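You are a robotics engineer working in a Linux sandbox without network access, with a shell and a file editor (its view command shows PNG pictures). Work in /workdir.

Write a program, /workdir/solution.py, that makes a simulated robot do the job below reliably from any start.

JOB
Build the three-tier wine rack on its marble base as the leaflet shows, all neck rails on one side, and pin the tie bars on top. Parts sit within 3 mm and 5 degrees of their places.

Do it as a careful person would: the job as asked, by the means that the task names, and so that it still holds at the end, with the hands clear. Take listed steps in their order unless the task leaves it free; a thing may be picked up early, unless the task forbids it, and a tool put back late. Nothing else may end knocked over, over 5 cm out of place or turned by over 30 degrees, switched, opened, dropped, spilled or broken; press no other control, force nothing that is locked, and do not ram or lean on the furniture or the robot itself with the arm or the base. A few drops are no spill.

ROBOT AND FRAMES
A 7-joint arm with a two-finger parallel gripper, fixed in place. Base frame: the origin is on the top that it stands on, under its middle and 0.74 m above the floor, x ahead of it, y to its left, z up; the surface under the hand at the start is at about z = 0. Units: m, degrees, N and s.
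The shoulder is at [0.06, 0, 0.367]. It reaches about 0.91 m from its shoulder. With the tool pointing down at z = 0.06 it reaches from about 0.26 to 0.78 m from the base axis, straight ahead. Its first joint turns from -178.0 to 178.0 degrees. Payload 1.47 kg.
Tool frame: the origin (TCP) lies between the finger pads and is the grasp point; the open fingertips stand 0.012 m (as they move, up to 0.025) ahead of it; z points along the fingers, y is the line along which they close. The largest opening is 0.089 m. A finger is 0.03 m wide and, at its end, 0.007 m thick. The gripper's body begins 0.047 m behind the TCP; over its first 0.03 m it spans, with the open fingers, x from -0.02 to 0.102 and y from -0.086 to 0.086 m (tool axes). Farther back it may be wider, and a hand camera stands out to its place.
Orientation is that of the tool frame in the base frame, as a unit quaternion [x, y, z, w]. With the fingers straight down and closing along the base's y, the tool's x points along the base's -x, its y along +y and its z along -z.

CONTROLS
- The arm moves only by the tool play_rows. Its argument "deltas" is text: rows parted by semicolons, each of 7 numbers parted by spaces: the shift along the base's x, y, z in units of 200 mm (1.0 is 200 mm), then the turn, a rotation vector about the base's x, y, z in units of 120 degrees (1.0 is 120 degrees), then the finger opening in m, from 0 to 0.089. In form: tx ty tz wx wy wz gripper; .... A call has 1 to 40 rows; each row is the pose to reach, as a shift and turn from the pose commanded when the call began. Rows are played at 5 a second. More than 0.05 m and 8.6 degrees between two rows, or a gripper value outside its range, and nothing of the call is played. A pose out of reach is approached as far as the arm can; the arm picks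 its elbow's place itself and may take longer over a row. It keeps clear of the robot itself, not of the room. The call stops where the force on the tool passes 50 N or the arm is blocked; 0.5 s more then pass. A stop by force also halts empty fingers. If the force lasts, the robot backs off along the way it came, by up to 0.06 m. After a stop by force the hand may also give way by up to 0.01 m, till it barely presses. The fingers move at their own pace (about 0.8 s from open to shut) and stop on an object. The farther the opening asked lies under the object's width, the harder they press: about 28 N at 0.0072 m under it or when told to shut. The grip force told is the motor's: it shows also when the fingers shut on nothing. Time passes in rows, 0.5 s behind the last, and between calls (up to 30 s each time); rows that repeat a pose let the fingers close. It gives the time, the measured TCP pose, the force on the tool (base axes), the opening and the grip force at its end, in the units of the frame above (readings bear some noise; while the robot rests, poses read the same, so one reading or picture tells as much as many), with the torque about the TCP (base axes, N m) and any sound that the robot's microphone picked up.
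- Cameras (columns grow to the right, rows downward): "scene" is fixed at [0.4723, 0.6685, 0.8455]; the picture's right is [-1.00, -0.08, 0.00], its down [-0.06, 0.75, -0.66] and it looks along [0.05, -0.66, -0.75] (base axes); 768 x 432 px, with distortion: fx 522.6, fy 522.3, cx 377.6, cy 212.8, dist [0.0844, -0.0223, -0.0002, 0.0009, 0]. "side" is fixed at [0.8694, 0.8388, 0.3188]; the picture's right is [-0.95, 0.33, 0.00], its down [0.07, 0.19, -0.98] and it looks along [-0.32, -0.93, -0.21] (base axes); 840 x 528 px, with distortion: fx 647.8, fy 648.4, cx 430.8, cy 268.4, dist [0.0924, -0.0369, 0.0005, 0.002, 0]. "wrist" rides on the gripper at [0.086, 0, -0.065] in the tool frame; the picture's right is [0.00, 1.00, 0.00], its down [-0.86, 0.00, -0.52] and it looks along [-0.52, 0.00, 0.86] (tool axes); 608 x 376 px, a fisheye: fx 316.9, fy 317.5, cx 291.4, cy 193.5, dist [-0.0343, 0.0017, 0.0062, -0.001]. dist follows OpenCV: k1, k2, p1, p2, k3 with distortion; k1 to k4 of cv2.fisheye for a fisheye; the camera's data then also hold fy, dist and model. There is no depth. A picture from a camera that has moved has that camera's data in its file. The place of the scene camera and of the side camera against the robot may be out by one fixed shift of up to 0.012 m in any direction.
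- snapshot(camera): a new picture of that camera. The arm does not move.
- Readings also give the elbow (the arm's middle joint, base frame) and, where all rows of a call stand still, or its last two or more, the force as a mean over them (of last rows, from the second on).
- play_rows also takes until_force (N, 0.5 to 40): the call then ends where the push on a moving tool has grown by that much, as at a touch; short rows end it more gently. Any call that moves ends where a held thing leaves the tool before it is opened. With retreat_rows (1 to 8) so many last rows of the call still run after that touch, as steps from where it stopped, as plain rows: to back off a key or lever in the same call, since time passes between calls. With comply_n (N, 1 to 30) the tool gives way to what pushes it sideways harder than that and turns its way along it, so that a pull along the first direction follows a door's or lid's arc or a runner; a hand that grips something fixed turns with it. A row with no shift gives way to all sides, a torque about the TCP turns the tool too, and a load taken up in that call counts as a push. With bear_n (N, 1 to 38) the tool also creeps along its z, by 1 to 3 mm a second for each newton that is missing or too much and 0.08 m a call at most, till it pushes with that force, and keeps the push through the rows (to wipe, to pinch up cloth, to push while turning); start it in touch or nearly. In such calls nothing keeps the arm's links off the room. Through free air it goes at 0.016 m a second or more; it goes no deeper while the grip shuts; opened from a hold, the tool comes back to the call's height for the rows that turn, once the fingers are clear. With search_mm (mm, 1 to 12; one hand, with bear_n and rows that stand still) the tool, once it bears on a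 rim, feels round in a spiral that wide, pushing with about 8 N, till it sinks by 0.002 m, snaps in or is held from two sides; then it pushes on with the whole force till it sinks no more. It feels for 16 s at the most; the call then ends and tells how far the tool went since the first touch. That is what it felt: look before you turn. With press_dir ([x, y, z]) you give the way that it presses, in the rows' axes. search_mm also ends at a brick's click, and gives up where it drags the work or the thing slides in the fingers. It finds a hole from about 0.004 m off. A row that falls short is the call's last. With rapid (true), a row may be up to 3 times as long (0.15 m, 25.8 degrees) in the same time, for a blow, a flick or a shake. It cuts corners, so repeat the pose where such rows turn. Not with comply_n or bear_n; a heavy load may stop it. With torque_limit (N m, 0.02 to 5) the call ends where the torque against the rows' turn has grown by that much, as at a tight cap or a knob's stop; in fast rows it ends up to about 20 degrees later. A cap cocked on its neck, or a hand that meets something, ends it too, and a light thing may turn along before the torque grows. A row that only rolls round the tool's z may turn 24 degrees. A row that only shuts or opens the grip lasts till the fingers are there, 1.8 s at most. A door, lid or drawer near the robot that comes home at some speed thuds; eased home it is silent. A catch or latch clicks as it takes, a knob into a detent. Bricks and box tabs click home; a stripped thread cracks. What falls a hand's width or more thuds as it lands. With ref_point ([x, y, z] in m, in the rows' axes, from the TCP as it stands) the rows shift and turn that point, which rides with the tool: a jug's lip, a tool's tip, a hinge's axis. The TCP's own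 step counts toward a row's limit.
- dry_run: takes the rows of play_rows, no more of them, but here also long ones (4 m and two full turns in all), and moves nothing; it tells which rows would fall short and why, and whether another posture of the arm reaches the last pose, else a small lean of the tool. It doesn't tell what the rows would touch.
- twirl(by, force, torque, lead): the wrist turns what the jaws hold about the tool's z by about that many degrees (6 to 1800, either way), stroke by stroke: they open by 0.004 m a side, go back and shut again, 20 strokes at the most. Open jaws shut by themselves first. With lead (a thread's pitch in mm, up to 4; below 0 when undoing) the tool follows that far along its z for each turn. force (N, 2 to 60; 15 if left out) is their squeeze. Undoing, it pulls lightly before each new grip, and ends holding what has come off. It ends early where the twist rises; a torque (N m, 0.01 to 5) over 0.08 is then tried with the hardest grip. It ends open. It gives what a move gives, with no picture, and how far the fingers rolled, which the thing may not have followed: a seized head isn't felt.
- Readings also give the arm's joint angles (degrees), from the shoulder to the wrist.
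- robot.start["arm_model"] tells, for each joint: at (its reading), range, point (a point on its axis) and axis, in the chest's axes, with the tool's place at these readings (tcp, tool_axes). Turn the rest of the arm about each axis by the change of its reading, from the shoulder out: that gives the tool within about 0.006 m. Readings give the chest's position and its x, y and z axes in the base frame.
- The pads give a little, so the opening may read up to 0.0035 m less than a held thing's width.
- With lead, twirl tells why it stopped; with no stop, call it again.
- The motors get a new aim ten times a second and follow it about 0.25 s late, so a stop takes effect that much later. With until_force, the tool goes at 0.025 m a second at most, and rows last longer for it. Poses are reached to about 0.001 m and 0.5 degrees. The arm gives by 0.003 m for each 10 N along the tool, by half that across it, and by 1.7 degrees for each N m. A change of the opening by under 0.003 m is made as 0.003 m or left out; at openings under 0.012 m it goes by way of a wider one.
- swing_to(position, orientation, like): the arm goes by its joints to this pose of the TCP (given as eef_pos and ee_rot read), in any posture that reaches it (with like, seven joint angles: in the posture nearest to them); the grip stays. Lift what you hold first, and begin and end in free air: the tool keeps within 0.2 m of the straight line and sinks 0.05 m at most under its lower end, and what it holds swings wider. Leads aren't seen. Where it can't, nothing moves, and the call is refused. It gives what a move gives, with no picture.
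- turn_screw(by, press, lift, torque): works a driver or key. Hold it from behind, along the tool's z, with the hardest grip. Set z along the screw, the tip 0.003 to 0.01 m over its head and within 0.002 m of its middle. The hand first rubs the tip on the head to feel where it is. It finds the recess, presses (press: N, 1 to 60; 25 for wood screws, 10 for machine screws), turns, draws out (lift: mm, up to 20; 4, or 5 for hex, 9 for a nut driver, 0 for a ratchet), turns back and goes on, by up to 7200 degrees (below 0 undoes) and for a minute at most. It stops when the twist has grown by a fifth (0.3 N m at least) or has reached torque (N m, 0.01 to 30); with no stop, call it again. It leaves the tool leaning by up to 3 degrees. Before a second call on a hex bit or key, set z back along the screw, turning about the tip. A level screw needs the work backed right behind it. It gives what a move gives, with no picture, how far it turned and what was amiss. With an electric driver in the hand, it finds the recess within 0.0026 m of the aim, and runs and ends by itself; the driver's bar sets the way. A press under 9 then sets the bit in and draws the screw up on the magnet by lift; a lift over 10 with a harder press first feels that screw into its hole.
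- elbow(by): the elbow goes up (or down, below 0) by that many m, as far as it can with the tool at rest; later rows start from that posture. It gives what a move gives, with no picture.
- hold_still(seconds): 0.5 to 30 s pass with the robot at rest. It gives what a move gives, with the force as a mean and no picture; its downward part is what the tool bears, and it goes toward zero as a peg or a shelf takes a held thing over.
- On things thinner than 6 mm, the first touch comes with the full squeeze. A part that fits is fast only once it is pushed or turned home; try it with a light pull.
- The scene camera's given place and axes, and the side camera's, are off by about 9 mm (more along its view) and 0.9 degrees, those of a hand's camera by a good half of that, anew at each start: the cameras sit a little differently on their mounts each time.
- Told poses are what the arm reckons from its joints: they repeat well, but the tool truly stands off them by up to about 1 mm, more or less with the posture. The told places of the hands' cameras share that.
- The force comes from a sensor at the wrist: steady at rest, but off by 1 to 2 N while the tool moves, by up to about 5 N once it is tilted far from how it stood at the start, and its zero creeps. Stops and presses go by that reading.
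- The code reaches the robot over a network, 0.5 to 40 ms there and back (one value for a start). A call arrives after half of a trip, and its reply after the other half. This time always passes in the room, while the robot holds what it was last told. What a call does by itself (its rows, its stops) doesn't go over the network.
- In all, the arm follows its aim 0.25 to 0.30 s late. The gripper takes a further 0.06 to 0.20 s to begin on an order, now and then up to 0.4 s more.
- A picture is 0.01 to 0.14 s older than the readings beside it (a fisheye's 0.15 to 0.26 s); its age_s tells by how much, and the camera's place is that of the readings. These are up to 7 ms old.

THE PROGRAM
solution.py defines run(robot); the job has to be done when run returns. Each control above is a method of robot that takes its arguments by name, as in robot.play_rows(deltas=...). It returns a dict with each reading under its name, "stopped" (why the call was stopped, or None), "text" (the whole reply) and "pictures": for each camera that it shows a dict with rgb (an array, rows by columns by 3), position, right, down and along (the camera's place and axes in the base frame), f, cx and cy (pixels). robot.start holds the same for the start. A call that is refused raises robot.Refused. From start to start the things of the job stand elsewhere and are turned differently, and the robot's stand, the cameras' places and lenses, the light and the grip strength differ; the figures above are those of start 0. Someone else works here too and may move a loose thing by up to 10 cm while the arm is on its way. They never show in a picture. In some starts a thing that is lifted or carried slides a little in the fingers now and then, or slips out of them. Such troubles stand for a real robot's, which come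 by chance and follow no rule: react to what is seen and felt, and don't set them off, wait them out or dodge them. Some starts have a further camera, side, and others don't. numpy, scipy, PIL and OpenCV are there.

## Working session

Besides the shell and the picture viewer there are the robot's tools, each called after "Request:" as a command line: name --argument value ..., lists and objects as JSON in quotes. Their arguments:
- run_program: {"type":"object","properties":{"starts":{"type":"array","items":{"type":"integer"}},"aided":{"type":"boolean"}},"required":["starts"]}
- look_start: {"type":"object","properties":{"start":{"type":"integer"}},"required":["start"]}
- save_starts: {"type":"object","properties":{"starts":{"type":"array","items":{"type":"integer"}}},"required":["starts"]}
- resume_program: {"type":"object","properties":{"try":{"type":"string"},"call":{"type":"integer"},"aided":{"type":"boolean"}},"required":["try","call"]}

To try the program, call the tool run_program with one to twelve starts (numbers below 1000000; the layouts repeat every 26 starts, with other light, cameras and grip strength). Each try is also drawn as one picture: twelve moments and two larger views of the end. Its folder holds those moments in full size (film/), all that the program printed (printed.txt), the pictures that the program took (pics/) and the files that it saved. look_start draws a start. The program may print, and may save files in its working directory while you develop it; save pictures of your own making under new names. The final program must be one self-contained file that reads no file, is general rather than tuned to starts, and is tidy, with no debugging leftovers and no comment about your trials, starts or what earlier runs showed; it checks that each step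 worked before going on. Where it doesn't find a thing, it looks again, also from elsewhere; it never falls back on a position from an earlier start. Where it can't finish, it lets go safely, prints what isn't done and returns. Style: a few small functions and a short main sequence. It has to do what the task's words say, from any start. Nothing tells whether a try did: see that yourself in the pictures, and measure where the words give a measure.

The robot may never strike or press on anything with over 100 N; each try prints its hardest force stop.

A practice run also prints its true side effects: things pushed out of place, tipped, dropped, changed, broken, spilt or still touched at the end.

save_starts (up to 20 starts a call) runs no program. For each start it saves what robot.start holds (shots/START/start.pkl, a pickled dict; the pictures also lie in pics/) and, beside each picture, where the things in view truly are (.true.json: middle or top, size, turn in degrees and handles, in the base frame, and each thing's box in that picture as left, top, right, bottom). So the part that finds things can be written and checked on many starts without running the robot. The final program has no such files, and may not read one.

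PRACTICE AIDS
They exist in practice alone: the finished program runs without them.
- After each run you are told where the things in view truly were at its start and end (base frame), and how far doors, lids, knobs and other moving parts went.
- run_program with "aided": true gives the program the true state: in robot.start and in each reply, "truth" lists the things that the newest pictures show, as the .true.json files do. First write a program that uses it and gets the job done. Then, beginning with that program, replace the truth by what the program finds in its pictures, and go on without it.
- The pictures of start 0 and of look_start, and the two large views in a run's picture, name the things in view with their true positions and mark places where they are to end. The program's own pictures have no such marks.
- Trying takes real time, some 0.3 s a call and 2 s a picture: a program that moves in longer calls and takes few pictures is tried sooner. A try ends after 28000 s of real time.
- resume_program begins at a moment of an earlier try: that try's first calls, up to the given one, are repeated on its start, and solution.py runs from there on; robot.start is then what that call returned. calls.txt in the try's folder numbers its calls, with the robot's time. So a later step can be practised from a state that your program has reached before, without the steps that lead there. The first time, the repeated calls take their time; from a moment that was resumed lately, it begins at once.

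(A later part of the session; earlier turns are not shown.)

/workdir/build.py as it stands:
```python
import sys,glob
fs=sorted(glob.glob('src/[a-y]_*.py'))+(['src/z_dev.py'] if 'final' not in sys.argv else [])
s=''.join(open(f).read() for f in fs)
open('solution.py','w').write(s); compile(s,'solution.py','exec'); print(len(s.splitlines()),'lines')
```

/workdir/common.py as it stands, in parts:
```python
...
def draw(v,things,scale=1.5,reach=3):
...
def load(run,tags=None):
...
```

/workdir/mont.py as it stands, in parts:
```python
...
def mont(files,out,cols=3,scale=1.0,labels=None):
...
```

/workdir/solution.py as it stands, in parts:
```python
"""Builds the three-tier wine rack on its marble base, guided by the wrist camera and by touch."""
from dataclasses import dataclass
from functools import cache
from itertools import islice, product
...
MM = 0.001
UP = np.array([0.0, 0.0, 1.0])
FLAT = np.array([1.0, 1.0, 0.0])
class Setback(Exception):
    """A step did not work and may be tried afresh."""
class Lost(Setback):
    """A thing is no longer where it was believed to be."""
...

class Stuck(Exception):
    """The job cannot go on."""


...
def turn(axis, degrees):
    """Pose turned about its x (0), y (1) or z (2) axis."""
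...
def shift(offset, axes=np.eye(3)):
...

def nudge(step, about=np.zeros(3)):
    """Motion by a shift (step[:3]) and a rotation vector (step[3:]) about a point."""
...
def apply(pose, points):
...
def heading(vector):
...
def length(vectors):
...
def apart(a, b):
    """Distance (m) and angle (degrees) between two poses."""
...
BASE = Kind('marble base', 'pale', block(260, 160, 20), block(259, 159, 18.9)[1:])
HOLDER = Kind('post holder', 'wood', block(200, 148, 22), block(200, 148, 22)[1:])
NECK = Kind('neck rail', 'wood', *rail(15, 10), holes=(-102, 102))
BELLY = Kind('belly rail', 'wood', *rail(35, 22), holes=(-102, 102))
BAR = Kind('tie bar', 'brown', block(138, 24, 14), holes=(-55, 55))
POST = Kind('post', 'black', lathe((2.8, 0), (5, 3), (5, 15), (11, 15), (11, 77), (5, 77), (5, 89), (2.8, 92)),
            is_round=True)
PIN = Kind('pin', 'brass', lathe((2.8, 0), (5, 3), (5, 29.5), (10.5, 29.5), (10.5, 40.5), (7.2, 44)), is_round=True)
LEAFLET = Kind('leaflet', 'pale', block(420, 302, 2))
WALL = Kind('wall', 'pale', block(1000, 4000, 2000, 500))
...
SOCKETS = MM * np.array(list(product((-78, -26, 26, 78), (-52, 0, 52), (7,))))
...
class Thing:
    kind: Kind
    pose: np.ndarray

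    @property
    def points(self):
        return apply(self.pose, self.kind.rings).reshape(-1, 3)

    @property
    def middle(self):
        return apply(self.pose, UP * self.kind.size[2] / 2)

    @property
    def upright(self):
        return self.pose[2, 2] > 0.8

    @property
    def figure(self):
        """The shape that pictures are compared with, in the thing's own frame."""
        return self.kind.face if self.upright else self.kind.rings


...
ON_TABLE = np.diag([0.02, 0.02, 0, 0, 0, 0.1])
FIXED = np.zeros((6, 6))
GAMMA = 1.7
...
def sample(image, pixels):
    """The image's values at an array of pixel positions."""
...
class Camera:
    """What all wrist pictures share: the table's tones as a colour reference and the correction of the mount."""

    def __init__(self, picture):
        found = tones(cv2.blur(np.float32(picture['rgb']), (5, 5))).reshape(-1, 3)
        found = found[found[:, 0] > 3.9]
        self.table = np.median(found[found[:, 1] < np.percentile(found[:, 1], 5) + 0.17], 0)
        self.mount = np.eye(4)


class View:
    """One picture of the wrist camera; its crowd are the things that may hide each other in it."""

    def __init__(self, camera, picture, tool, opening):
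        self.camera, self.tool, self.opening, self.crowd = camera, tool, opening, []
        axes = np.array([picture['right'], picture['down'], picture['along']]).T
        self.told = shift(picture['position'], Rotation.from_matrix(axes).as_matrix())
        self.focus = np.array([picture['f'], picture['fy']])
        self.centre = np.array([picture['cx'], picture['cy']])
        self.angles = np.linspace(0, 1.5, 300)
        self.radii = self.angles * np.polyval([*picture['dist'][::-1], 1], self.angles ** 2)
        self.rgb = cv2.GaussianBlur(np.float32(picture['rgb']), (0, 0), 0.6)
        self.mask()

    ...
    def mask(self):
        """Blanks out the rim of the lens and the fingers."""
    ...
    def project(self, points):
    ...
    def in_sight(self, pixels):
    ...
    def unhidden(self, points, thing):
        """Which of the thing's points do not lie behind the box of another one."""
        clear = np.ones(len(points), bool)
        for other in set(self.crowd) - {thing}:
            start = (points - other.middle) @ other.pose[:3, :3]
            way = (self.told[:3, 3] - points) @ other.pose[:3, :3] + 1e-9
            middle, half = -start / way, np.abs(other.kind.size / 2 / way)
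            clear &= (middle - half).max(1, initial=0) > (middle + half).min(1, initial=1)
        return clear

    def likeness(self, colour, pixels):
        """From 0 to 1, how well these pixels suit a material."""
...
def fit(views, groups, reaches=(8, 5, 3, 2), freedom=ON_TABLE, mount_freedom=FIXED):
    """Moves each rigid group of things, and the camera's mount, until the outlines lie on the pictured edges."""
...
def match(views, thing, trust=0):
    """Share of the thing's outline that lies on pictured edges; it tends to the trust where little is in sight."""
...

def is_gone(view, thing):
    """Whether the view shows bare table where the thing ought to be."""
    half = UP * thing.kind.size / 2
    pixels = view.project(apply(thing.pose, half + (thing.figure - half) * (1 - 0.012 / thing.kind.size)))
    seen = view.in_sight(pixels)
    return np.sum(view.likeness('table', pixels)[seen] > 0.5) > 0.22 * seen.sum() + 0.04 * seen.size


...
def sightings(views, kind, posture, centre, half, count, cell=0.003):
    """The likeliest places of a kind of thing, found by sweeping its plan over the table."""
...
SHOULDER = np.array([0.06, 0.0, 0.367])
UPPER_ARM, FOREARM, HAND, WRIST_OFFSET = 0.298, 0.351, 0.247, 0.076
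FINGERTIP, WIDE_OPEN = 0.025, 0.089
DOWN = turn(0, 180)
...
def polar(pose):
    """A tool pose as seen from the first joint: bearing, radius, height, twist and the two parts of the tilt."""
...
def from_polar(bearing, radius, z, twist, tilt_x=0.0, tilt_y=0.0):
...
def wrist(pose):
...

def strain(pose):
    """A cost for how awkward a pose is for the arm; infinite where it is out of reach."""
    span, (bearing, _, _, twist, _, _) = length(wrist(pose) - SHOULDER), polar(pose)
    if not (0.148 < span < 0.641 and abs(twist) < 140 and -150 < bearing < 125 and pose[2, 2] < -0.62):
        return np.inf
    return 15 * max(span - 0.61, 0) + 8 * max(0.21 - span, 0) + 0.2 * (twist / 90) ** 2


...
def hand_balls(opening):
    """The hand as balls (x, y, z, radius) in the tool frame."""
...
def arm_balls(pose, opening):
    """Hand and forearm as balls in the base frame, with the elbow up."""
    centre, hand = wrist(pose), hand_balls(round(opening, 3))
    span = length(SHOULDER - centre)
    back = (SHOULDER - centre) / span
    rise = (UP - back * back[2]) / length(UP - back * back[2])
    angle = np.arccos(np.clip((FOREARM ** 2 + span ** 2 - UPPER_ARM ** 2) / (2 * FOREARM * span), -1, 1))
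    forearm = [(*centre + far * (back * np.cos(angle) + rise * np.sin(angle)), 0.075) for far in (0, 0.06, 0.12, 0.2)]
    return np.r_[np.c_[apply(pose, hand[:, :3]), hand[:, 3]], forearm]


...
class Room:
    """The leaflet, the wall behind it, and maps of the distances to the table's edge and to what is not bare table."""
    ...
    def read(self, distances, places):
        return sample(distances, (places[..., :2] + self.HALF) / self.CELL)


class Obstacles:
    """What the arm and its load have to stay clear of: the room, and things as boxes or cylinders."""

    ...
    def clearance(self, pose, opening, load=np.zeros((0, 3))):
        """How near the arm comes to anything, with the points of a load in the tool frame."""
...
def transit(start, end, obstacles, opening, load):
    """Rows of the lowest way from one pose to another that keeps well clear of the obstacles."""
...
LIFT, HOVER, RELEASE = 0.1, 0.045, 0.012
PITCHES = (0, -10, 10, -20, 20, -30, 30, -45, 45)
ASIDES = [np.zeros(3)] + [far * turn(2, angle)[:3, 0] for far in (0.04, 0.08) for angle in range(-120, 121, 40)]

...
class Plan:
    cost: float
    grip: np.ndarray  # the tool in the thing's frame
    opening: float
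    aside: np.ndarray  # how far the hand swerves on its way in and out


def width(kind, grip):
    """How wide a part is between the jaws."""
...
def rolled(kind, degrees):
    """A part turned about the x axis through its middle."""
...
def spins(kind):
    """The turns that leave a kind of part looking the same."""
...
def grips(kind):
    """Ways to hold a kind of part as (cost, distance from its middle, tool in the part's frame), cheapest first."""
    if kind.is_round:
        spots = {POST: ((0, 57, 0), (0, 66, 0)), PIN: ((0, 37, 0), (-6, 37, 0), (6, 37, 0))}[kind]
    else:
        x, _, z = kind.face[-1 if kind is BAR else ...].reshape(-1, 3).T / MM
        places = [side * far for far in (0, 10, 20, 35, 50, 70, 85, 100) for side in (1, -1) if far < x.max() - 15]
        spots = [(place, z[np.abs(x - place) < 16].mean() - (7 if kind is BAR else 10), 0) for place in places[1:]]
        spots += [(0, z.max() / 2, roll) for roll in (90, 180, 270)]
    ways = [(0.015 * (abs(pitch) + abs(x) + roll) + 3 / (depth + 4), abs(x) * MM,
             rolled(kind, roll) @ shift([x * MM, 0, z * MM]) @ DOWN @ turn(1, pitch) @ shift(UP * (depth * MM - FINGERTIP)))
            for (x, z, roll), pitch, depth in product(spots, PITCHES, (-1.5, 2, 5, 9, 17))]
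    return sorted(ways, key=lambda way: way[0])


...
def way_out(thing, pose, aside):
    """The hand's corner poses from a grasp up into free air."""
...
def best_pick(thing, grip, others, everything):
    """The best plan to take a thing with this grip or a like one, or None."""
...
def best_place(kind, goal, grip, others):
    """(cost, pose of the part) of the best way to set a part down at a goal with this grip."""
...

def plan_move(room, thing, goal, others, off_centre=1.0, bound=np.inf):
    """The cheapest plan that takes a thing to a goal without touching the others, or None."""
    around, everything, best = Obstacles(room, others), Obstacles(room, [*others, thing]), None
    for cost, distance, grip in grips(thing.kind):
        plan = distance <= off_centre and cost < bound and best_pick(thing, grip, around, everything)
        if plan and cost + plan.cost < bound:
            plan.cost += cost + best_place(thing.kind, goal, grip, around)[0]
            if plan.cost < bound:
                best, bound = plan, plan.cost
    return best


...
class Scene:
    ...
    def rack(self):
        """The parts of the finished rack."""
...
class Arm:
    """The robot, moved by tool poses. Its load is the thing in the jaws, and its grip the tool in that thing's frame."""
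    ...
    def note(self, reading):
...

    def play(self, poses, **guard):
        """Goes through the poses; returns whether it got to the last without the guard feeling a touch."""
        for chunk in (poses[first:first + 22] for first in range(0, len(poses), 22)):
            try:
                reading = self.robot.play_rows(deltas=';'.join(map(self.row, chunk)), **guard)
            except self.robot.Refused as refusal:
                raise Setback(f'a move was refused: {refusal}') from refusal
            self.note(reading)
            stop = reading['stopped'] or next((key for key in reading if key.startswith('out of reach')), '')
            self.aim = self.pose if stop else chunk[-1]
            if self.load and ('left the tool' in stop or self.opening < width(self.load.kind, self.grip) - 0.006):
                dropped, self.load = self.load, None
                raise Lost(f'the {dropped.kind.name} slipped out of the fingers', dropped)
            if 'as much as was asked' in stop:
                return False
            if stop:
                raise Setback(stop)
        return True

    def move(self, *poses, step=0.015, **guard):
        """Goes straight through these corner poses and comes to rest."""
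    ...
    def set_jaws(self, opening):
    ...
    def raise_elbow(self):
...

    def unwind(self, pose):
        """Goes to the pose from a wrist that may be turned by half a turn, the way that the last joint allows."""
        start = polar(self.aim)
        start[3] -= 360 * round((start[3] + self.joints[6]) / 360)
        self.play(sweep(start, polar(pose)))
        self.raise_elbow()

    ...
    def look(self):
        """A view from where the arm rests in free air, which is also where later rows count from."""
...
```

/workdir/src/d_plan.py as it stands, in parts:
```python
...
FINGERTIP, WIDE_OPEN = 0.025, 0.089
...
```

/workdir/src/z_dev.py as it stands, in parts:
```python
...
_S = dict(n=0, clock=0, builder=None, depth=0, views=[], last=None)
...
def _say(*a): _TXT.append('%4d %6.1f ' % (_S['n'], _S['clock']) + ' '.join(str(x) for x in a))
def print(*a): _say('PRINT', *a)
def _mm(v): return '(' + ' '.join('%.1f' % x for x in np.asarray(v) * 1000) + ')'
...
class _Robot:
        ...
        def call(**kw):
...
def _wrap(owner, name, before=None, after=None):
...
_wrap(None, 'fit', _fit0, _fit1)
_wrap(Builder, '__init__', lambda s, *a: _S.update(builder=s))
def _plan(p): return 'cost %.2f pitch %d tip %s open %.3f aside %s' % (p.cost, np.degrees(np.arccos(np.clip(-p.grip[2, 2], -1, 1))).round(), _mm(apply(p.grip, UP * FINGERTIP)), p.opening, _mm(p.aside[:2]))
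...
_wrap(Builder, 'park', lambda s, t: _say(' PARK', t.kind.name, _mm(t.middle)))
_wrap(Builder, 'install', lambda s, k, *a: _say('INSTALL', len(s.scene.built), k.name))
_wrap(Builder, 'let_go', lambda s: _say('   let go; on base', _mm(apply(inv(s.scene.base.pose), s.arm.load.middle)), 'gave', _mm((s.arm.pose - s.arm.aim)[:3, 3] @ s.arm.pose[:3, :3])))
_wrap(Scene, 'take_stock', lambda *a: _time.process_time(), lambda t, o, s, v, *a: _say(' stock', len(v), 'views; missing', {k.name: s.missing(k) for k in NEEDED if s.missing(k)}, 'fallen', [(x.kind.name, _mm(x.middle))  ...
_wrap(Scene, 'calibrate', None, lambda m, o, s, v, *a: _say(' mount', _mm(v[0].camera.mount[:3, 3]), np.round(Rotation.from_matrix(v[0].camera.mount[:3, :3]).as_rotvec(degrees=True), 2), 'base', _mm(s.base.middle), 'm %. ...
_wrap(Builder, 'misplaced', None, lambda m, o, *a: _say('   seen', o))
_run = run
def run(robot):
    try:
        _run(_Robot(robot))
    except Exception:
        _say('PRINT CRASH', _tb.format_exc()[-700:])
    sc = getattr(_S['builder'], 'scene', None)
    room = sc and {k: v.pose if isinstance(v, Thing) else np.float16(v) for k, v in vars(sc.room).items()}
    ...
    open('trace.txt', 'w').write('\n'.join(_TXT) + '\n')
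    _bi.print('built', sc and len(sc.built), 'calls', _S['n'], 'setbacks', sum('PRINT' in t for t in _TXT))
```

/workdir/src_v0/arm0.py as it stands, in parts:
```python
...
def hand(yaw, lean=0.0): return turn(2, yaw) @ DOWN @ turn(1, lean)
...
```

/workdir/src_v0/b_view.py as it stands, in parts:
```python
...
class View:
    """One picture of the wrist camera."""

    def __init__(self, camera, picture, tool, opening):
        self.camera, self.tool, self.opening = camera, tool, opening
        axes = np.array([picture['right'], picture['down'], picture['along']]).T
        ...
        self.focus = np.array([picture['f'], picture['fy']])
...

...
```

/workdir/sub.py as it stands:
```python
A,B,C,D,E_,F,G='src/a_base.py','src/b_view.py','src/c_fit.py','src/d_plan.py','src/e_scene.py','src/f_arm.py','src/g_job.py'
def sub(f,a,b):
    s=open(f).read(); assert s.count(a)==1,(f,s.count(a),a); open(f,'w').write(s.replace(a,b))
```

```bash
cd /workdir; cp -r src src_v1; python3 - <<'E'
from sub import *
sub(A,'''class Stuck(Exception):''','''class Cramped(Setback):
    """The arm has wound itself into a posture in which it cannot go on."""


class Stuck(Exception):''')
sub(A,"from dataclasses import","from contextlib import suppress\nfrom dataclasses import")
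# ---- views
sub(B,'''    """What all wrist pictures share: the table's tones as a colour reference and the correction of the mount."""''','''    """What all wrist pictures share: the table's tones, the correction of the mount and the things that may hide others."""''')
sub(B,"        self.mount = np.eye(4)\n","        self.mount, self.crowd = np.eye(4), lambda thing: []\n")
sub(B,'''"""One picture of the wrist camera; its crowd are the things that may hide each other in it."""''','''"""One picture of the wrist camera."""''')
sub(B,"self.camera, self.tool, self.opening, self.crowd = camera, tool, opening, []","self.camera, self.tool, self.opening = camera, tool, opening")
sub(B,"for other in set(self.crowd) - {thing}:","for other in self.camera.crowd(thing):")
sub(B,"FIXED = np.zeros((6, 6))","SLIGHTLY = np.diag([0.003, 0.003, 0.003, 0.03, 0.03, 0.03])\nFIXED = np.zeros((6, 6))\nFROM_AFAR = 16, 12, 8, 5, 3, 2, 2")
sub(C,'''def is_gone(''','''def measure(views, group, reaches, freedom, trust=1):
    """The motion that would take a group of things to where the views show it, and how well its first then matches."""
    believed = [thing.pose for thing in group]
    fit(views, [group], reaches, freedom)
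    motion, score = group[0].pose @ inv(believed[0]), match(views, group[0], trust)
    for thing, pose in zip(group, believed):
        thing.pose = pose
    return motion, score


def is_in_place(views, thing, trust=1):
    motion, score = measure(views, [thing], (8, 5, 3, 2), SLIGHTLY / 2, trust)
    return score > 0.42 and length(apply(motion, thing.middle) - thing.middle) < 0.004


def is_gone(''')
# ---- reach
sub(D,'''def strain(pose):''','''def forearm(pose):
    """The wrist's centre, the direction from there to the raised elbow, and how slack the wrist is.

    With the tool in line with the forearm the slack is 1, and the wrist may swing round to any side of the hand.
    """
    centre = wrist(pose)
    span, outward = length(centre - SHOULDER), turn(2, heading(centre - SHOULDER))[:3, 0]
    cosine = (FOREARM ** 2 + span ** 2 - UPPER_ARM ** 2) / (2 * FOREARM * span)
    slope = np.arccos(min(cosine, 1)) + np.arcsin((SHOULDER - centre)[2] / span)
    bend = heading([pose[:3, 2] @ outward, -pose[2, 2]]) - np.degrees(slope) - FOREARM_KINK
    return centre, UP * np.sin(slope) - outward * np.cos(slope), max(1 - bend / 20, 0)


def strain(pose):''')
sub(D,'''    span, (bearing, _, _, twist, _, _) = length(wrist(pose) - SHOULDER), polar(pose)
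''','''    (centre, _, slack), (bearing, _, _, twist, _, _) = forearm(pose), polar(pose)
    span = length(centre - SHOULDER)
''')
sub(D,"+ 8 * max(0.21 - span, 0) + 0.2 * (twist / 90) ** 2","+ 5 * max(0.21 - span, 0) + 0.2 * (twist / 90) ** 2 + 0.4 * slack")
sub(D,'''    centre, hand = wrist(pose), hand_balls(round(opening, 3))
    span = length(SHOULDER - centre)
    back = (SHOULDER - centre) / span
    rise = (UP - back * back[2]) / length(UP - back * back[2])
    angle = np.arccos(np.clip((FOREARM ** 2 + span ** 2 - UPPER_ARM ** 2) / (2 * FOREARM * span), -1, 1))
    forearm = [(*centre + far * (back * np.cos(angle) + rise * np.sin(angle)), 0.075) for far in (0, 0.06, 0.12, 0.2)]
    return np.r_[np.c_[apply(pose, hand[:, :3]), hand[:, 3]], forearm]
''','''    (centre, to_elbow, slack), hand = forearm(pose), hand_balls(round(opening, 3))
    link = [(*centre + far * to_elbow, 0.075 + min(slack, 1) * (0.2 - far) / 4) for far in (0, 0.06, 0.12, 0.2)]
    return np.r_[np.c_[apply(pose, hand[:, :3]), hand[:, 3]], link]
''')
sub(D,"FINGERTIP, WIDE_OPEN","FOREARM_KINK = 13\nFINGERTIP, WIDE_OPEN")
sub(D,'''    aside: np.ndarray  # how far the hand swerves on its way in and out
''','''    aside: np.ndarray  # how far the hand swerves on its way in and out
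    goal: np.ndarray = None
''')
sub(D,'''        spots = {POST: ((0, 57, 0), (0, 66, 0)), PIN: ((0, 37, 0), (-6, 37, 0), (6, 37, 0))}[kind]
''','''        spots = {POST: product([0], (57, 66), [0]), PIN: product((0, -6, 6), (37, 33), [0])}[kind]
''')
sub(D,"product(spots, PITCHES, (-1.5, 2, 5, 9, 17))]","product(spots, PITCHES + STEEP_PITCHES * kind.is_round, (-1.5, 2, 5, 9, 17))]")
sub(D,"ASIDES =","STEEP_PITCHES = (-65, 65, -85, 85, -110, 110, -135, 135)\nASIDES =")
s=open(D).read(); s=s[:s.index('def plan_move')]+'''def plan_move(room, thing, goals, others, off_centre=1.0, bound=np.inf):
    """The cheapest plan that takes a thing to one of the goals, the earlier the better, or None."""
    around, everything, best = Obstacles(room, others), Obstacles(room, [*others, thing]), None
    for cost, distance, grip in grips(thing.kind) if goals else ():
        plan = distance <= off_centre and cost < bound and best_pick(thing, grip, around, everything)
        for rank, goal in enumerate(goals if plan else ()):
            total = cost + plan.cost + 0.05 * rank
            if total < bound and (total := total + best_place(thing.kind, goal, grip, around)[0]) < bound:
                best, bound = replace(plan, cost=total, goal=goal), total
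    return best


'''; open(D,'w').write(s)
sub(A,"import dataclass\n","import dataclass, replace\n")
E
cat > src/e_scene.py <<'E'
# ---------------------------------------------------------------- what is where

NEEDED = {HOLDER: 1, NECK: 3, BELLY: 3, BAR: 2, POST: 8, PIN: 4}
GOOD_MATCH = {BASE: 0.55, HOLDER: 0.6, NECK: 0.72, BELLY: 0.72, BAR: 0.6, POST: 0.5, PIN: 0.5}
MOUNT_FREEDOM = np.diag([0.01, 0.01, 0.01, 0.02, 0.02, 0.02])
ANYHOW = np.diag([0.02, 0.02, 0.01, 0.3, 0.3, 0.1])
WHOLE_TABLE = np.array([0.3, 0, 0]), 0.9
OFF_CENTRE, AWKWARD = 0.025, 1.6
STANDING = np.eye(4)


def leaflet_order():
    """The parts in the order of building, each with its pose on the base."""
    corners, parts = list(product((-102, 102), (55, -55))), []
    for z in (20, 122, 224):
        parts += [(NECK, 0, 55, z), (BELLY, 0, -55, z)] + [(POST, x, y, z + 25) for x, y in corners if z < 224]
    parts += [(BAR, x, 0, 264) for x in (-102, 102)] + [(PIN, x, y, 248.5) for x, y in corners]
    return [(kind, shift(MM * np.array(place)) @ turn(2, 90 * (kind is BAR))) for kind, *place in parts]


def resting(kind, turned):
    """The pose of a part turned like this, resting on the table with its middle over the origin."""
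    thing = Thing(kind, turned)
    return shift(-thing.middle * FLAT - thing.points[:, 2].min() * UP) @ turned


def fallen_postures(kind):
    """The ways in which a part may lie, the steadiest first."""
    turns = {HOLDER: [], POST: [turn(1, 90)], PIN: [turn(1, 78), DOWN], BAR: [turn(0, 90)]}
    return [resting(kind, turned) for turned in turns.get(kind, [turn(0, roll) for roll in (90, 45, 135, 180)])]


class Scene:
    """The base, the parts of the finished rack, those of them that are built, and the things that stand loose."""

    def __init__(self, views):
        found = sightings(views, BASE, STANDING, *WHOLE_TABLE, 1, 0.006)
        if not found:
            raise Setback('the marble base is not in sight')
        self.base, self.built, self.loose = found[0], [], []
        self.rack = [Thing(kind, slot) for kind, slot in leaflet_order()]
        views[0].camera.crowd = self.others
        self.calibrate(views, FROM_AFAR)
        self.room = Room(views, self.base)

    def calibrate(self, views, reaches):
        """Fits the camera's mount together with all known things."""
        fit(views, [[thing] for thing in self.others()], reaches, mount_freedom=MOUNT_FREEDOM)
        self.set_base(self.base.pose)
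        for view in views:
            view.mask()

    def set_base(self, pose):
        self.base.pose = pose
        for part, (_, slot) in zip(self.rack, leaflet_order()):
            part.pose = pose @ slot

    def others(self, thing=None):
        return [other for other in (self.base, *self.built, *self.loose) if other is not thing]

    def spare(self, kind):
        return [thing for thing in self.loose if thing.kind is kind]

    def missing(self, kind):
        return NEEDED[kind] > sum(thing.kind is kind for thing in self.others())

    def to_build(self):
        return [part for part in self.rack if part not in self.built]

    def free_sockets(self):
        places = [holder.pose @ shift(socket) for holder in self.spare(HOLDER) for socket in SOCKETS]
        return [place for place in places if all(apart(place, thing.pose)[0] > 0.02 for thing in self.loose)]

    def is_vacant(self, thing):
        """Whether no known thing takes up the same space."""
        core = (thing.points + 3 * thing.middle) / 4
        return not any((np.abs(apply(inv(other.pose), core) - UP * other.kind.size / 2) < other.kind.size / 2)
                       .all(1).mean() > 0.5 for other in self.others())

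    def take_stock(self, views, centre, half):
        """Forgets what these views contradict and searches them for whatever is not accounted for."""
        if any(is_gone(view, self.base) for view in views):
            self.follow_base(views)
        for thing in self.loose[:]:
            fit(views, [[thing]], (3, 2), ON_TABLE / 10)
            if match(views, thing, trust=1) < 0.8 * GOOD_MATCH[thing.kind]:
                self.loose.remove(thing)
        self.check_rack(views)
        for fallen, kind in product((False, True), NEEDED):
            if self.missing(kind):
                self.adopt(views, self.guesses(views, kind, fallen, centre, half), fallen)

    def follow_base(self, views):
        """Finds the base where it has been moved to, with all that stands on it."""
        for found in sightings(views, BASE, STANDING, self.base.middle, 0.3, 1, 0.004):
            self.set_base(min((found.pose @ spin for spin in spins(BASE)), key=lambda pose: apart(pose, self.base.pose)[1]))
            fit(views, [[self.base, *self.built]], FROM_AFAR)
            self.set_base(self.base.pose)

    def check_rack(self, views):
        """Brings the list of built parts into line with what the views show."""
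        for part in self.built[::-1]:
            if not is_in_place(views, part):
                self.built.remove(part)
        for part in self.to_build()[:4]:
            if self.missing(part.kind) and is_in_place(views, part, trust=-1):
                self.built.append(part)

    def guesses(self, views, kind, fallen, centre, half):
        """Where things of this kind may stand or lie: in the holder's sockets, on the table, the base or the holder."""
        guesses = [Thing(kind, place) for place in self.free_sockets() if kind.is_round and not fallen]
        for posture in fallen_postures(kind) if fallen else [STANDING] * (kind is not POST):
            found = sightings(views, kind, posture, centre, half, 40)
            for thing, slab in product(found, (self.base, *self.spare(HOLDER))):
                if (np.abs(apply(inv(slab.pose), thing.middle)) < slab.kind.size / 2)[:2].all():
                    thing.pose = shift(UP * slab.kind.size) @ thing.pose
            guesses += [thing for thing in found if self.room.is_over_table(thing.middle) and self.is_vacant(thing)][:8]
        return guesses

    def adopt(self, views, guesses, fallen):
        """Fits the guesses to the views and keeps the convincing ones, best first; fallen ones may also be propped up."""
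        rated = []
        for thing in guesses:
            fit(views, [[thing]])
            rated.append((match(views, thing), thing))
            if fallen:
                propped = Thing(thing.kind, thing.pose)
                fit(views, [[propped]], (8, 5, 3, 2, 2), ANYHOW)
                rated.append((match(views, propped) - 0.08 - (propped.points[:, 2].min() < -0.004), propped))
        for score, thing in sorted(rated, key=lambda pair: -pair[0]):
            twin = {NECK: BELLY, BELLY: NECK}.get(thing.kind)
            if score > (0.5 if fallen else GOOD_MATCH[thing.kind]) and self.missing(thing.kind) and self.is_vacant(thing):
                if not twin or score > match(views, Thing(twin, thing.pose)) - 0.08 * fallen:
                    self.loose.append(thing)

    def cost_later(self, thing):
        """How awkward the thing would be to build in as the last of its kind."""
        last = max(k for k, part in enumerate(self.rack) if part.kind is thing.kind)
        left = [other for other in self.loose if other.kind in (HOLDER, *(part.kind for part in self.rack[last + 1:]))]
        others = [self.base, *self.rack[:last], *left]
        plan = plan_move(self.room, thing, [self.rack[last].pose], others, OFF_CENTRE, AWKWARD)
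        return plan.cost if plan else AWKWARD

    def parking_places(self, thing, posture):
        """Places with room all round to set a thing down in this posture, the best first."""
        room, shape, rated = self.room, Thing(thing.kind, posture).points[::5], []
        obstacles = Obstacles(room, self.others(thing) + self.rack)
        for bearing, radius, yaw in product(range(-126, 109, 6), np.arange(0.33, 0.64, 0.05), range(0, 360, 45)):
            place = from_polar(bearing, radius, 0, yaw) @ DOWN
            points = apply(place, shape) * FLAT
            gap = min(room.read(room.clutter, points).min(), room.read(room.edge, points).min() / 3)
            if gap > 0.015:
                gap = min(gap, obstacles.distance(points).min(), obstacles.distance(points + 0.15 * UP).min() / 3, 0.05)
                rated += [(length(place[:3, 3] - thing.middle) + abs(radius - 0.5) - 30 * gap, place)] * int(gap > 0.015)
        return [place @ posture for _, place in sorted(rated, key=lambda pair: pair[0])[:24]]

    def standing_places(self, thing):
        sockets = self.free_sockets() * thing.kind.is_round
        return sockets if thing.kind is POST else self.parking_places(thing, STANDING) + sockets

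    def plan_parking(self, thing):
        """A plan that brings a thing nearer to standing upright in the open, or None.

        A rail on its side can only be righted by way of standing on its end.
        """
        kind, others = thing.kind, self.others(thing)

        def plan(places, part=thing):
            return plan_move(self.room, part, list(islice(places, 8)), others)

        handy = (place for place in self.standing_places(thing) if self.cost_later(Thing(kind, place)) < AWKWARD)
        handy = list(islice(handy, 8))
        if (direct := plan(handy)) or thing.upright:
            return direct
        on_end = [] if kind.is_round else self.parking_places(thing, resting(kind, turn(1, 90)))
        return (plan(place for place in on_end if plan(handy, Thing(kind, place)))
                or plan(self.parking_places(thing, fallen_postures(kind)[0])))


E
python3 - <<'E'
from sub import *
sub(D,'''        return sample(distances, (places[..., :2] + self.HALF) / self.CELL)
''','''        return sample(distances, (places[..., :2] + self.HALF) / self.CELL)

    def is_over_table(self, place):
        return self.read(self.edge, place[None])[0] > 0
''')
sub(F,'''            try:
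                reading = self.robot.play_rows(deltas=';'.join(map(self.row, chunk)), **guard)
            except self.robot.Refused as refusal:
                raise Setback(f'a move was refused: {refusal}') from refusal
            self.note(reading)
            stop = reading['stopped'] or next((key for key in reading if key.startswith('out of reach')), '')
            self.aim = self.pose if stop else chunk[-1]
            if self.load and ('left the tool' in stop or self.opening < width(self.load.kind, self.grip) - 0.006):
                dropped, self.load = self.load, None
                raise Lost(f'the {dropped.kind.name} slipped out of the fingers', dropped)
            if 'as much as was asked' in stop:
                return False
            if stop:
                raise Setback(stop)
        return True
''','''            stop = self.call(self.robot.play_rows, chunk[-1], deltas=';'.join(map(self.row, chunk)), **guard)
            if 'as much as was asked' in stop:
                return False
            if stop:
                raise (Cramped if stop.startswith('out of reach') else Setback)(stop)
        return True
''')
sub(F,'''    def play(self''','''    def call(self, control, aim, **arguments):
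        """Runs a control that is to end at this pose and checks the load; returns why it stopped short, if it did."""
        try:
            reading = control(**arguments)
        except self.robot.Refused as refusal:
            raise Setback(f'a move was refused: {refusal}') from refusal
        self.note(reading)
        stop = reading['stopped'] or next((key for key in reading if key.startswith('out of reach')), '')
        self.aim = self.pose if stop else aim
        if self.load and ('left the tool' in stop or self.opening < width(self.load.kind, self.grip) - 0.006):
            dropped, self.load = self.load, None
            raise Lost(f'the {dropped.kind.name} slipped out of the fingers', dropped)
        return stop

    def play(self''')
sub(F,'''    def unwind(self''','''    @property
    def wrist_flipped(self):
        return abs(self.joints[4]) > 100 and self.joints[5] < -10

    def swing(self, pose):
        """Goes by the joints into the usual posture: the elbow up and the forearm not rolled."""
        self.call(self.robot.swing_to, pose, position=pose[:3, 3].tolist(),
                  orientation=Rotation.from_matrix(pose[:3, :3]).as_quat().tolist(),
                  like=[float(polar(pose)[0]), -25, 0, 150, 0, 15, 0])

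    def unwind(self''')
E
cat > src/g_job.py <<'E'
# ---------------------------------------------------------------- looking round

NEAR_RING, FAR_RING, HIGH_RING = (0.40, 0.38, 12), (0.52, 0.40, 42), (0.46, 0.45, 45)  # radius, height, outward lean


def on_ring(bearing, radius, height, lean, twist=0, back=0.0):
    return from_polar(bearing, radius, height, twist) @ shift([back, 0, 0]) @ turn(1, lean)


def table_share(views, bearing, radii):
    """The share of these places along a bearing where some view shows the table."""
    places = np.array([from_polar(bearing, radius, 0, 0)[:3, 3] for radius in radii])
    pixels = [view.project(places) for view in views]
    return np.mean(np.any([v.in_sight(p) & (v.likeness('table', p) > 0.5) for v, p in zip(views, pixels)], 0))


def first_views(arm):
    """Views from high up to both sides, as far as the table goes."""
    middle = np.clip(polar(arm.pose)[0], -110, 90)
    arm.unwind(on_ring(middle, *NEAR_RING))
    arm.move(arm.aim)
    views = [arm.look()]
    for end in (118, -135):
        for bearing in np.linspace(middle, end, int(abs(end - middle) / 35) + 2)[1:]:
            if table_share(views, bearing, np.linspace(0.25, 0.55, 16)) < 0.15:
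                break
            arm.move(on_ring(bearing, *NEAR_RING), step=0.04)
            arm.raise_elbow()
            views.append(arm.look())
    return views


class Scout:
    """Takes the arm about without touching anything and keeps the scene up to date."""

    def __init__(self, arm):
        self.arm, self.scene = arm, None

    def obstacles(self):
        return Obstacles(self.scene.room, self.scene.others(self.arm.load))

    def carried(self):
        arm = self.arm
        return apply(inv(arm.grip), arm.load.kind.rings.reshape(-1, 3)) if arm.load else np.zeros((0, 3))

    def room_at(self, pose):
        return self.obstacles().clearance(pose, WIDE_OPEN, self.carried()) if strain(pose) < np.inf else 0

    def try_travel(self, pose):
        """Heads for the pose; returns whether the arm got there in a good posture."""
        arm = self.arm
        with suppress(Cramped):
            arm.play(transit(arm.aim, pose, self.obstacles(), max(arm.opening, arm.jaws), self.carried()) + [pose] * 3)
            arm.raise_elbow()
            return not arm.wrist_flipped
        return False

    def travel(self, pose):
        if not self.try_travel(pose):
            self.limber_up()
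            if not self.try_travel(pose):
                raise Cramped('the arm cannot get there')

    def limber_up(self):
        """Brings the arm back into its usual posture, high up where there is room to swing."""
        poses = [on_ring(polar(self.arm.aim)[0] + aside, *HIGH_RING) for aside in (0, 25, -25, 50, -50)]
        pose = max(poses, key=lambda high: min(self.room_at(high), 0.15))
        self.try_travel(pose)
        if self.room_at(self.arm.pose) > 0.08:
            self.arm.swing(pose)

    def view_from(self, poses):
        """A list with the view from the first of these poses that is free, if there is one."""
        for pose in map(at_ease, poses):
            if self.room_at(pose) > 0.03:
                self.travel(pose)
                if self.arm.jaws < WIDE_OPEN:
                    self.arm.set_jaws(WIDE_OPEN)
                return [self.arm.look()]
        return []

    def ring_views(self, ring):
        """Views along the table's whole width at the distance that this ring looks at."""
        (radius, height, lean), room, bearings = ring, self.scene.room, np.arange(-130, 116, 5)
        places = np.array([from_polar(bearing, radius + lean / 200, 0, 0)[:3, 3] for bearing in bearings])
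        bearings = bearings[room.read(room.edge, places) > 0.03]
        groups = np.array_split(bearings, len(bearings) // 7 + 1) if len(bearings) else []
        return [view for group in groups
                for view in self.view_from(on_ring(group.mean(), radius - back, height, lean) for back in (0, 0.1))]

    def close_views(self, centre, heights=(0.24, 0.3, 0.36, 0.42)):
        """Views of a place from three sides."""
        bearing, radius = polar(shift(centre))[:2]
        return [view for twist in np.array([110, 0, -110]) * np.copysign(1, polar(self.arm.aim)[3])
                for view in self.view_from(on_ring(bearing, radius, z, 10, twist, 0.05) for z in heights)]

    def survey(self):
        """Finds the base, the room and the parts."""
        views = first_views(self.arm)
        self.scene = scene = Scene(views)
        views += self.ring_views(FAR_RING) + self.close_views(scene.base.middle)
        scene.calibrate(views, FROM_AFAR)
        if match(views, scene.base) < GOOD_MATCH[BASE]:
            raise Setback('the marble base is not seen clearly')
        scene.room = Room(views, scene.base)
        scene.take_stock(views, *WHOLE_TABLE)
        scene.calibrate(views, (3, 2, 2))
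        if any(map(scene.missing, NEEDED)):
            self.search([*scene.spare(HOLDER), scene.base][0].middle)

    def search(self, centre):
        """Looks round a place, and over the whole table if anything is still not accounted for."""
        views = self.close_views(centre)
        if views:
            self.scene.take_stock(views, centre, 0.36)
        if any(map(self.scene.missing, NEEDED)):
            self.scene.take_stock(views + self.ring_views(NEAR_RING) + self.ring_views(FAR_RING), *WHOLE_TABLE)

    def glance(self):
        """A view in which the things near the hand are still in their places."""
        view = self.arm.look()
        for thing in (self.scene.base, *self.scene.loose):
            near = length((thing.points - self.arm.pose[:3, 3]) * FLAT).min() < 0.2
            if near and thing is not self.arm.load and is_gone(view, thing):
                raise Lost(f'the {thing.kind.name} is not where it was', thing)
        return view


# ---------------------------------------------------------------- building

FEEL_ROUND = [np.zeros(3)] * 2 + [0.0025 * turn(2, angle)[:3, 0] for angle in (0, 180, 90, 270)]
PRESS = np.array([-0.0006, 0, -0.002])  # outward, sideways, up: the arm yields outward as it presses down
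BETWEEN_PADS = np.array([1, 0, 1, 0, 1, 0])


class Builder(Scout):
    """Moves the parts."""
    has_room = False

    def pick(self, thing, plan):
        arm, name = self.arm, thing.kind.name
        self.travel(way_out(thing, thing.pose @ plan.grip, plan.aside)[-1])
        arm.set_jaws(plan.opening)
        view, expected = self.glance(), thing.points
        fit([view], [[thing]], freedom=ON_TABLE / 4)
        if match([view], thing, trust=1) < 0.4 or length(thing.points - expected).max() > 0.006:
            raise Lost(f'the {name} is not where it was', thing)
        way = way_out(thing, thing.pose @ plan.grip, plan.aside)
        if arm.move(*way[::-1], step=0.005, until_force=6):
            arm.set_jaws(0)
        if abs(arm.opening - width(thing.kind, plan.grip)) > 0.003:
            arm.set_jaws(plan.opening)
            arm.move(*[pose for pose in way[:-1] if pose[2, 3] > arm.pose[2, 3]], way[-1])
            raise Lost(f'the {name} could not be gripped', thing)
        arm.load, arm.grip = thing, plan.grip
        arm.move(*way[1:])

    def check_grip(self, view):
        """Notes it if the load has slid between the pads."""
        arm = self.arm
        motion, score = measure([view], [arm.load], FROM_AFAR, SLIGHTLY, trust=0)
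        local = inv(arm.pose) @ motion @ arm.pose
        slide = nudge(np.r_[local[:3, 3], Rotation.from_matrix(local[:3, :3]).as_rotvec()] * BETWEEN_PADS)
        if score > 0.42 and length(apply(slide, self.carried()) - self.carried()).mean() > 0.0025:
            arm.grip = arm.grip @ inv(slide)
            arm.load.pose = arm.pose @ inv(arm.grip)

    def sight_goal(self, view, support, goal):
        """The goal as its support stands in the view, drawn a little toward the ideal so that the rack stays plumb."""
        seen = measure([view], support, (8, 5, 3, 2), ON_TABLE / 20)[0] @ goal if support else goal
        return shift(np.clip((goal - seen)[:3, 3] / 2, -0.0007, 0.0007)) @ seen

    def place(self, goal, support):
        """Seats the load at the goal, on these things or else on the table, and lets go."""
        arm, kind = self.arm, self.arm.load.kind
        goal = best_place(kind, goal, arm.grip, self.obstacles())[1]
        if goal is None:
            raise Setback(f'the {kind.name} cannot be set down as it is held')
        self.travel(shift(HOVER * UP) @ goal @ arm.grip)
        for offset in FEEL_ROUND:
            view = self.glance()
            self.check_grip(view)
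            seat = shift(offset) @ self.sight_goal(view, support, goal) @ arm.grip
            arm.move(shift(0.034 * UP) @ seat)
            arm.move(seat, shift(apply(turn(2, polar(seat)[0]), PRESS)) @ seat, step=0.002, until_force=15)
            if arm.pose[2, 3] < seat[2, 3] + 0.004:
                return self.let_go()
            arm.move(shift(HOVER * UP) @ seat)
        raise Setback(f'the {kind.name} does not go home')

    def let_go(self):
        arm, thing = self.arm, self.arm.load
        arm.move(arm.pose)
        arm.load = None
        arm.set_jaws(width(thing.kind, arm.grip) + RELEASE)
        rise = thing.points[:, 2].max() + 0.01 - arm_balls(arm.pose, arm.opening)[:, 2].min()
        arm.move(shift(min(rise, HOVER) * UP) @ arm.aim)

    def set_down(self, place):
        """Leaves the load at a place on the table or in the holder."""
        in_holder = any(apart(place, socket)[0] < MM for socket in self.scene.free_sockets())
        self.place(place, self.scene.spare(HOLDER) if in_holder else [])

    def free_hand(self):
        """Sets down whatever is in the jaws."""
        thing, grip = self.arm.load, self.arm.grip
        if thing:
            places = self.scene.standing_places(thing) + self.scene.parking_places(thing, fallen_postures(thing.kind)[0])
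            place = next((p for p in places if best_place(thing.kind, p, grip, self.obstacles())[0] < np.inf), None)
            if place is None:
                raise Setback(f'there is no place for the {thing.kind.name}')
            self.set_down(place)

    def park(self, thing):
        """Brings a thing to where it is easier to take; returns whether there was a way."""
        plan = self.scene.plan_parking(thing)
        if plan:
            self.pick(thing, plan)
            self.set_down(plan.goal)
        return bool(plan)

    def disentangle(self, things):
        """Parks one of these things or else a neighbour that is in their way; returns whether there was a way."""
        neighbours = [other for thing in things for other in self.scene.loose
                      if other.kind is not HOLDER and cKDTree(thing.points).query(other.points)[0].min() < 0.03]
        return any(map(self.park, dict.fromkeys([*things, *neighbours])))

    def make_room(self):
        """Rights the parts that have fallen and moves away those that the finished tiers would hem in."""
        for _ in range(12):
            parts = sorted((thing for thing in self.scene.loose if thing.kind is not HOLDER), key=lambda t: -t.middle[2])
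            if not self.disentangle([thing for thing in parts if self.scene.cost_later(thing) >= AWKWARD]):
                break
        self.has_room = True

    def fetch(self, part):
        """Takes up a loose thing to serve as this part, first of all one that the growing rack would hem in."""
        scene = self.scene
        for _ in range(6):
            plans = {thing: plan_move(scene.room, thing, [part.pose], scene.others(thing), OFF_CENTRE)
                     for thing in scene.spare(part.kind)}
            if any(plans.values()):
                thing = min(filter(plans.get, plans), key=lambda t: plans[t].cost - 0.9 * scene.cost_later(t))
                return self.pick(thing, plans[thing])
            if not self.disentangle(plans):
                break
        raise Setback(f'there is no {part.kind.name} that can be taken')

    def add_part(self):
        """Builds in the next part and looks whether it sits in its place."""
        scene = self.scene
        if len(scene.built) >= 2 and not self.has_room:
            self.make_room()
        for part in scene.to_build()[:1]:
            self.fetch(part)
            thing = self.arm.load
            self.place(part.pose, [scene.base, *scene.built])
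            scene.loose.remove(thing)
            if not is_in_place([self.arm.look()], part):
                raise Setback(f'the {part.kind.name} is not seen in its place')
            scene.built.append(part)

    def inspect(self):
        """Looks the whole rack over from above, which leaves the hand clear of it."""
        self.scene.check_rack(self.close_views(self.scene.base.middle, heights=(0.42, 0.38)))

    def recover(self, trouble):
        """Empties the hand and finds out how things stand after a setback."""
        lost = trouble.thing if isinstance(trouble, Lost) else self.scene.base
        self.scene.loose, self.has_room = [thing for thing in self.scene.loose if thing is not lost], False
        if isinstance(trouble, Cramped):
            self.limber_up()
        self.free_hand()
        self.search(lost.middle)

    def persist(self, step):
        """Does a step, and tries it afresh after a setback."""
        trouble = None
        for _ in range(7):
            try:
                if trouble and self.scene:
                    self.recover(trouble)
                return step()
            except Setback as setback:
                trouble = setback
                print(f'Setback: {trouble}.')
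        raise Stuck(str(trouble))


def run(robot):
    builder = Builder(Arm(robot))
    try:
        builder.persist(builder.survey)
        for _ in range(3):
            for _ in builder.scene.to_build():
                builder.persist(builder.add_part)
            builder.persist(builder.inspect)
            if not builder.scene.to_build():
                print('The wine rack is built and pinned.')
                return
        raise Stuck('parts do not stay in their places')
    except Stuck as reason:
        with suppress(Setback):
            builder.free_hand()
        left = [part.kind.name for part in builder.scene.to_build()] if builder.scene else ['everything']
        print(f'Not done, because {reason}. Still to be fitted: {", ".join(left)}.')


E
python3 - <<'E'
from sub import *
Z='src/z_dev.py'
sub(Z,"_wrap(Builder, 'misplaced', None, lambda m, o, *a: _say('   seen', o))\n","""_wrap(Scout, 'limber_up', lambda s: _say(' LIMBER', s.arm.joints), lambda m, o, s: _say('   now', s.arm.joints))
_wrap(Builder, 'check_grip', lambda s, v: s.arm.grip, lambda m, o, s, v: m is s.arm.grip or _say(' SLIDE', _mm((inv(s.arm.grip) @ m)[:3, 3]), '%.1f deg' % apart(m, s.arm.grip)[1]))
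_wrap(Builder, 'free_hand', lambda s: s.arm.load and _say(' FREE HAND'))
_wrap(Scene, 'check_rack', lambda s, v: len(s.built), lambda m, o, s, v: m == len(s.built) or _say(' RACK', m, '->', [s.rack.index(p) for p in s.built]))
""")
sub(Z,"_wrap(Builder, 'install', lambda s, k, *a: _say('INSTALL', len(s.scene.built), k.name))","_wrap(Builder, 'fetch', lambda s, p: _say('INSTALL', s.scene.rack.index(p), p.kind.name, 'cpu %d' % _time.process_time()))")
sub(Z,"_wrap(Builder, '__init__'","_wrap(Scout, '__init__'")
sub(Z,"{k.name: s.missing(k) for k in NEEDED if s.missing(k)}","[k.name for k in NEEDED if s.missing(k)]")
sub(Z,"sum('PRINT' in t for t in _TXT))","sum('Setback' in t for t in _TXT), 'CRASH' * any('CRASH' in t for t in _TXT))")
sub(Z,"_run = run\n","""_STRESS = {}
def _drop(memo, out, s, thing, plan):
    rng = _S.setdefault('rng', np.random.default_rng(int(abs(s.scene.base.middle[0]) * 1e7)))
    if _S.get('drops', 0) < _STRESS.get('most', 0) and rng.random() < _STRESS.get(thing.kind.name, 0):
        _S['drops'] = _S.get('drops', 0) + 1
        _say(' TESTDROP', thing.kind.name)
        s.arm.jaws = s.arm.opening + 0.006
        try: s.arm.play([shift(rng.normal(0, 0.004, 3) * FLAT + 0.015 * UP) @ s.arm.aim] * 2); s.arm.set_jaws(0)
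        finally: s.arm.jaws = 0
_wrap(Builder, 'pick', None, _drop)
_run = run
""")
s=open('build.py').read().replace("open('solution.py'","if 'final' not in sys.argv and len(sys.argv)>1: s=s.replace('_STRESS = {}','_STRESS = '+sys.argv[1])\nopen('solution.py'"); open('build.py','w').write(s)
E
cat > dev.py <<'E'
import glob
exec(''.join(open(f).read() for f in sorted(glob.glob('/workdir/src/[a-y]_*.py'))+['/workdir/common.py']))
KINDS={k.name:k for k in (BASE,HOLDER,NECK,BELLY,BAR,POST,PIN)}
class Run:
    def __init__(s,name):
        s.dir=sorted(glob.glob(f'/workdir/runs/*start{name}/log.pkl'))[-1][:-8] if isinstance(name,int) else '/workdir/runs/'+name
        s.d=pickle.load(open(s.dir+'/log.pkl','rb')); s.pics={e[1]:e for e in s.d['log'] if e[0]=='pic'}; s.calls={e[1]:e for e in s.d['log'] if e[0]=='call'}
        s.cam=Camera(s.picture(min(s.pics))); s.cam.mount=s.pics[max(s.pics)][5]
        s.first=next((n for n in s.pics if len(s.pics[n][6])>1),None)
    def picture(s,n):
        p=dict(s.pics[n][2]); p['rgb']=cv2.imdecode(np.frombuffer(p['jpg'],np.uint8),1)[...,::-1]; return p
    def near(s,n): return min(s.pics,key=lambda k:abs(k-n))
    def view(s,n):
        e=s.pics[n]; v=View(s.cam,s.picture(n),e[3],e[4]); v.crowd=[Thing(KINDS[k],p.copy()) for k,p,r in e[6]]
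        v.held=next((t for t,x in zip(v.crowd,e[6]) if x[2]=='held'),None); v.n=n; return v
    def use(s,v): s.cam.crowd=lambda t:[o for o in v.crowd if o is not t]; return v
    def views(s,a,b): return [s.view(n) for n in s.pics if a<=n<=b]
    def scene(s,n=None):
        st=s.d['end'] if n is None else s.pics[s.near(n)][6]; sc=Scene.__new__(Scene); T=[(Thing(KINDS[k],p.copy()),r) for k,p,r in st]
        sc.base=T[0][0]; sc.rack=[Thing(k,p) for k,p in leaflet_order()]; sc.set_base(sc.base.pose)
        sc.built=[min(sc.rack,key=lambda p:length(p.middle-t.middle)) for t,r in T[1:] if r=='built']; sc.loose=[t for t,r in T[1:] if r!='built']
        sc.room=Room.__new__(Room); vars(sc.room).update({k:Thing(LEAFLET if k=='leaflet' else WALL,v) if v.shape==(4,4) else np.float32(v) for k,v in s.d['room'].items()}); s.cam.crowd=sc.others; return sc
    def show(s,ns,out='v/a.png',cols=3,scale=1,marks=True):
        ns=[s.near(n) for n in ns]; V=[s.view(n) for n in ns]; mont([draw(s.use(v),v.crowd if marks else [],scale) for v in V],out,cols,labels=ns)
E
cat > t14.py <<'E'
from dev import *
x=[]
for s in (216,218):
    for n,(_,_,name,kw,d) in Run(s).calls.items():
        j=d['joint angles']; P=shift(d['eef_pos'],Rotation.from_quat(d['ee_rot']).as_matrix()); sl=forearm(P)[2]
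        if abs(j[4])<12 and sl>0: x.append((j[5],round(20*(1-sl))))
print(x[::4])
for s in map(int,sys.argv[1:]):
    r=Run(s); sc=r.scene(r.first); t0=time.time(); print(s,[(t.kind.name[:2],round(float(sc.cost_later(t)),1)) for t in sc.loose if t.kind is not HOLDER],time.time()-t0)
E
python3 t14.py 214 215 219
```

```text
[(1.2, 1), (15.3, 15), (13.1, 12), (20.1, 20), (2.8, 2), (16.3, 16), (-10.8, -11)]
214 [('ne', 0.2), ('ne', 0.5), ('ne', 0.3), ('be', 0.4), ('be', 1.6), ('be', 0.2), ('ti', 1.6), ('ti', 1.6), ('po', 0.3), ('po', 0.3), ('po', 0.3), ('po', 0.3), ('po', 0.3), ('po', 0.3), ('po', 0.3), ('po', 0.3), ('pi', 0.6), ('pi', 0.7)] 5.556636095046997
215 [('ne', 0.2), ('ne', 0.2), ('ne', 0.2), ('be', 0.3), ('be', 0.8), ('be', 0.6), ('ti', 1.6), ('ti', 1.6), ('po', 0.3), ('po', 0.3), ('po', 0.3), ('po', 0.3), ('po', 0.3), ('po', 0.3), ('po', 0.3), ('po', 0.3), ('pi', 0.5), ('pi', 0.5), ('pi', 0.6), ('pi', 0.7)] 6.985406160354614
219 [('ne', 0.4), ('ne', 0.3), ('ne', 0.2), ('be', 1.0), ('be', 0.5), ('be', 1.6), ('ti', 1.0), ('ti', 1.6), ('po', 0.1), ('po', 0.2), ('po', 0.1), ('po', 0.1), ('po', 0.1), ('po', 0.1), ('po', 0.1), ('po', 0.1), ('pi', 0.7), ('pi', 0.9), ('pi', 0.9), ('pi', 0.7)] 10.452209234237671
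```

```bash
cd /workdir; python3 - <<'E'
from sub import *
sub(D,"+ 0.4 * slack","+ 0.3 * slack"); sub(E_,"0.025, 1.6","0.025, 1.8")
E
cat > t15.py <<'E'
from dev import *
def unravel(sc,t):
  for i in range(4):
    t0=time.time(); c=sc.cost_later(t); print(t.kind.name,np.round(t.middle,3),'up %.2f'%t.pose[2,2],'later %.2f'%c)
    if c<AWKWARD: break
    p=sc.plan_parking(t); print('  ',p and (round(float(p.cost),2),np.round(polar(t.pose@p.grip),2).tolist(),np.round(apply(p.grip,UP*FINGERTIP),3)),round(time.time()-t0,1),'s')
    if not p: break
    t.pose=best_place(t.kind,p.goal,p.grip,Obstacles(sc.room,sc.others(t)))[1]; print('   at',np.round(polar(t.pose@p.grip),2).tolist())
if __name__=='__main__':
    r=Run(213); sc=r.scene(); unravel(sc,sc.spare(PIN)[0])
    r=Run(210); V=r.views(2,35); sc=r.scene(110); sc.room=Room(V,sc.base); sc.loose=[t for t in sc.loose if not(t.kind is NECK and t.upright)]; unravel(sc,sc.spare(NECK)[0])
E
python3 t15.py
```

```text
pin [ 0.424 -0.186  0.009] up 0.21 later 1.80
   (2.67, [-27.58, 0.42, 0.04, 109.72, -0.21, 0.2], array([-0.004,  0.001,  0.033])) 14.7 s
   at [-12.0, 0.37, 0.04, -0.0, 0.0, 0.12]
pin [ 0.432 -0.079  0.009] up 0.21 later 1.80
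   (3.55, [-12.0, 0.36, 0.04, -0.0, 0.0, -0.58], array([-0.004,  0.001,  0.032])) 13.1 s
   at [-12.0, 0.4, 0.05, -0.0, -0.0, 0.79]
pin [ 0.432 -0.079  0.022] up 1.00 later 0.59
neck rail [ 0.696 -0.258  0.011] up 0.00 later 1.80
   (4.55, [-22.08, 0.69, 0.03, 20.89, -0.0, -0.0], array([ 0.   , -0.005,  0.02 ])) 2.1 s
   at [-6.0, 0.63, 0.03, 45.0, -0.0, -0.0]
neck rail [ 0.687 -0.066  0.011] up 0.00 later 1.80
   (7.24, [-7.07, 0.62, 0.03, 46.07, 0.57, -0.54], array([ 0.001, -0.001,  0.02 ])) 2.0 s
   at [-7.48, 0.63, 0.13, -88.52, 0.79, 0.02]
neck rail [ 0.687 -0.066  0.118] up 0.00 later 1.80
   (2.83, [-6.0, 0.61, 0.2, -0.0, 0.0, -0.79], array([-0.064,  0.   ,  0.023])) 0.3 s
   at [-0.0, 0.41, 0.04, -0.0, -0.0, 0.79]
neck rail [0.39 0.   0.02] up 1.00 later 0.35
```

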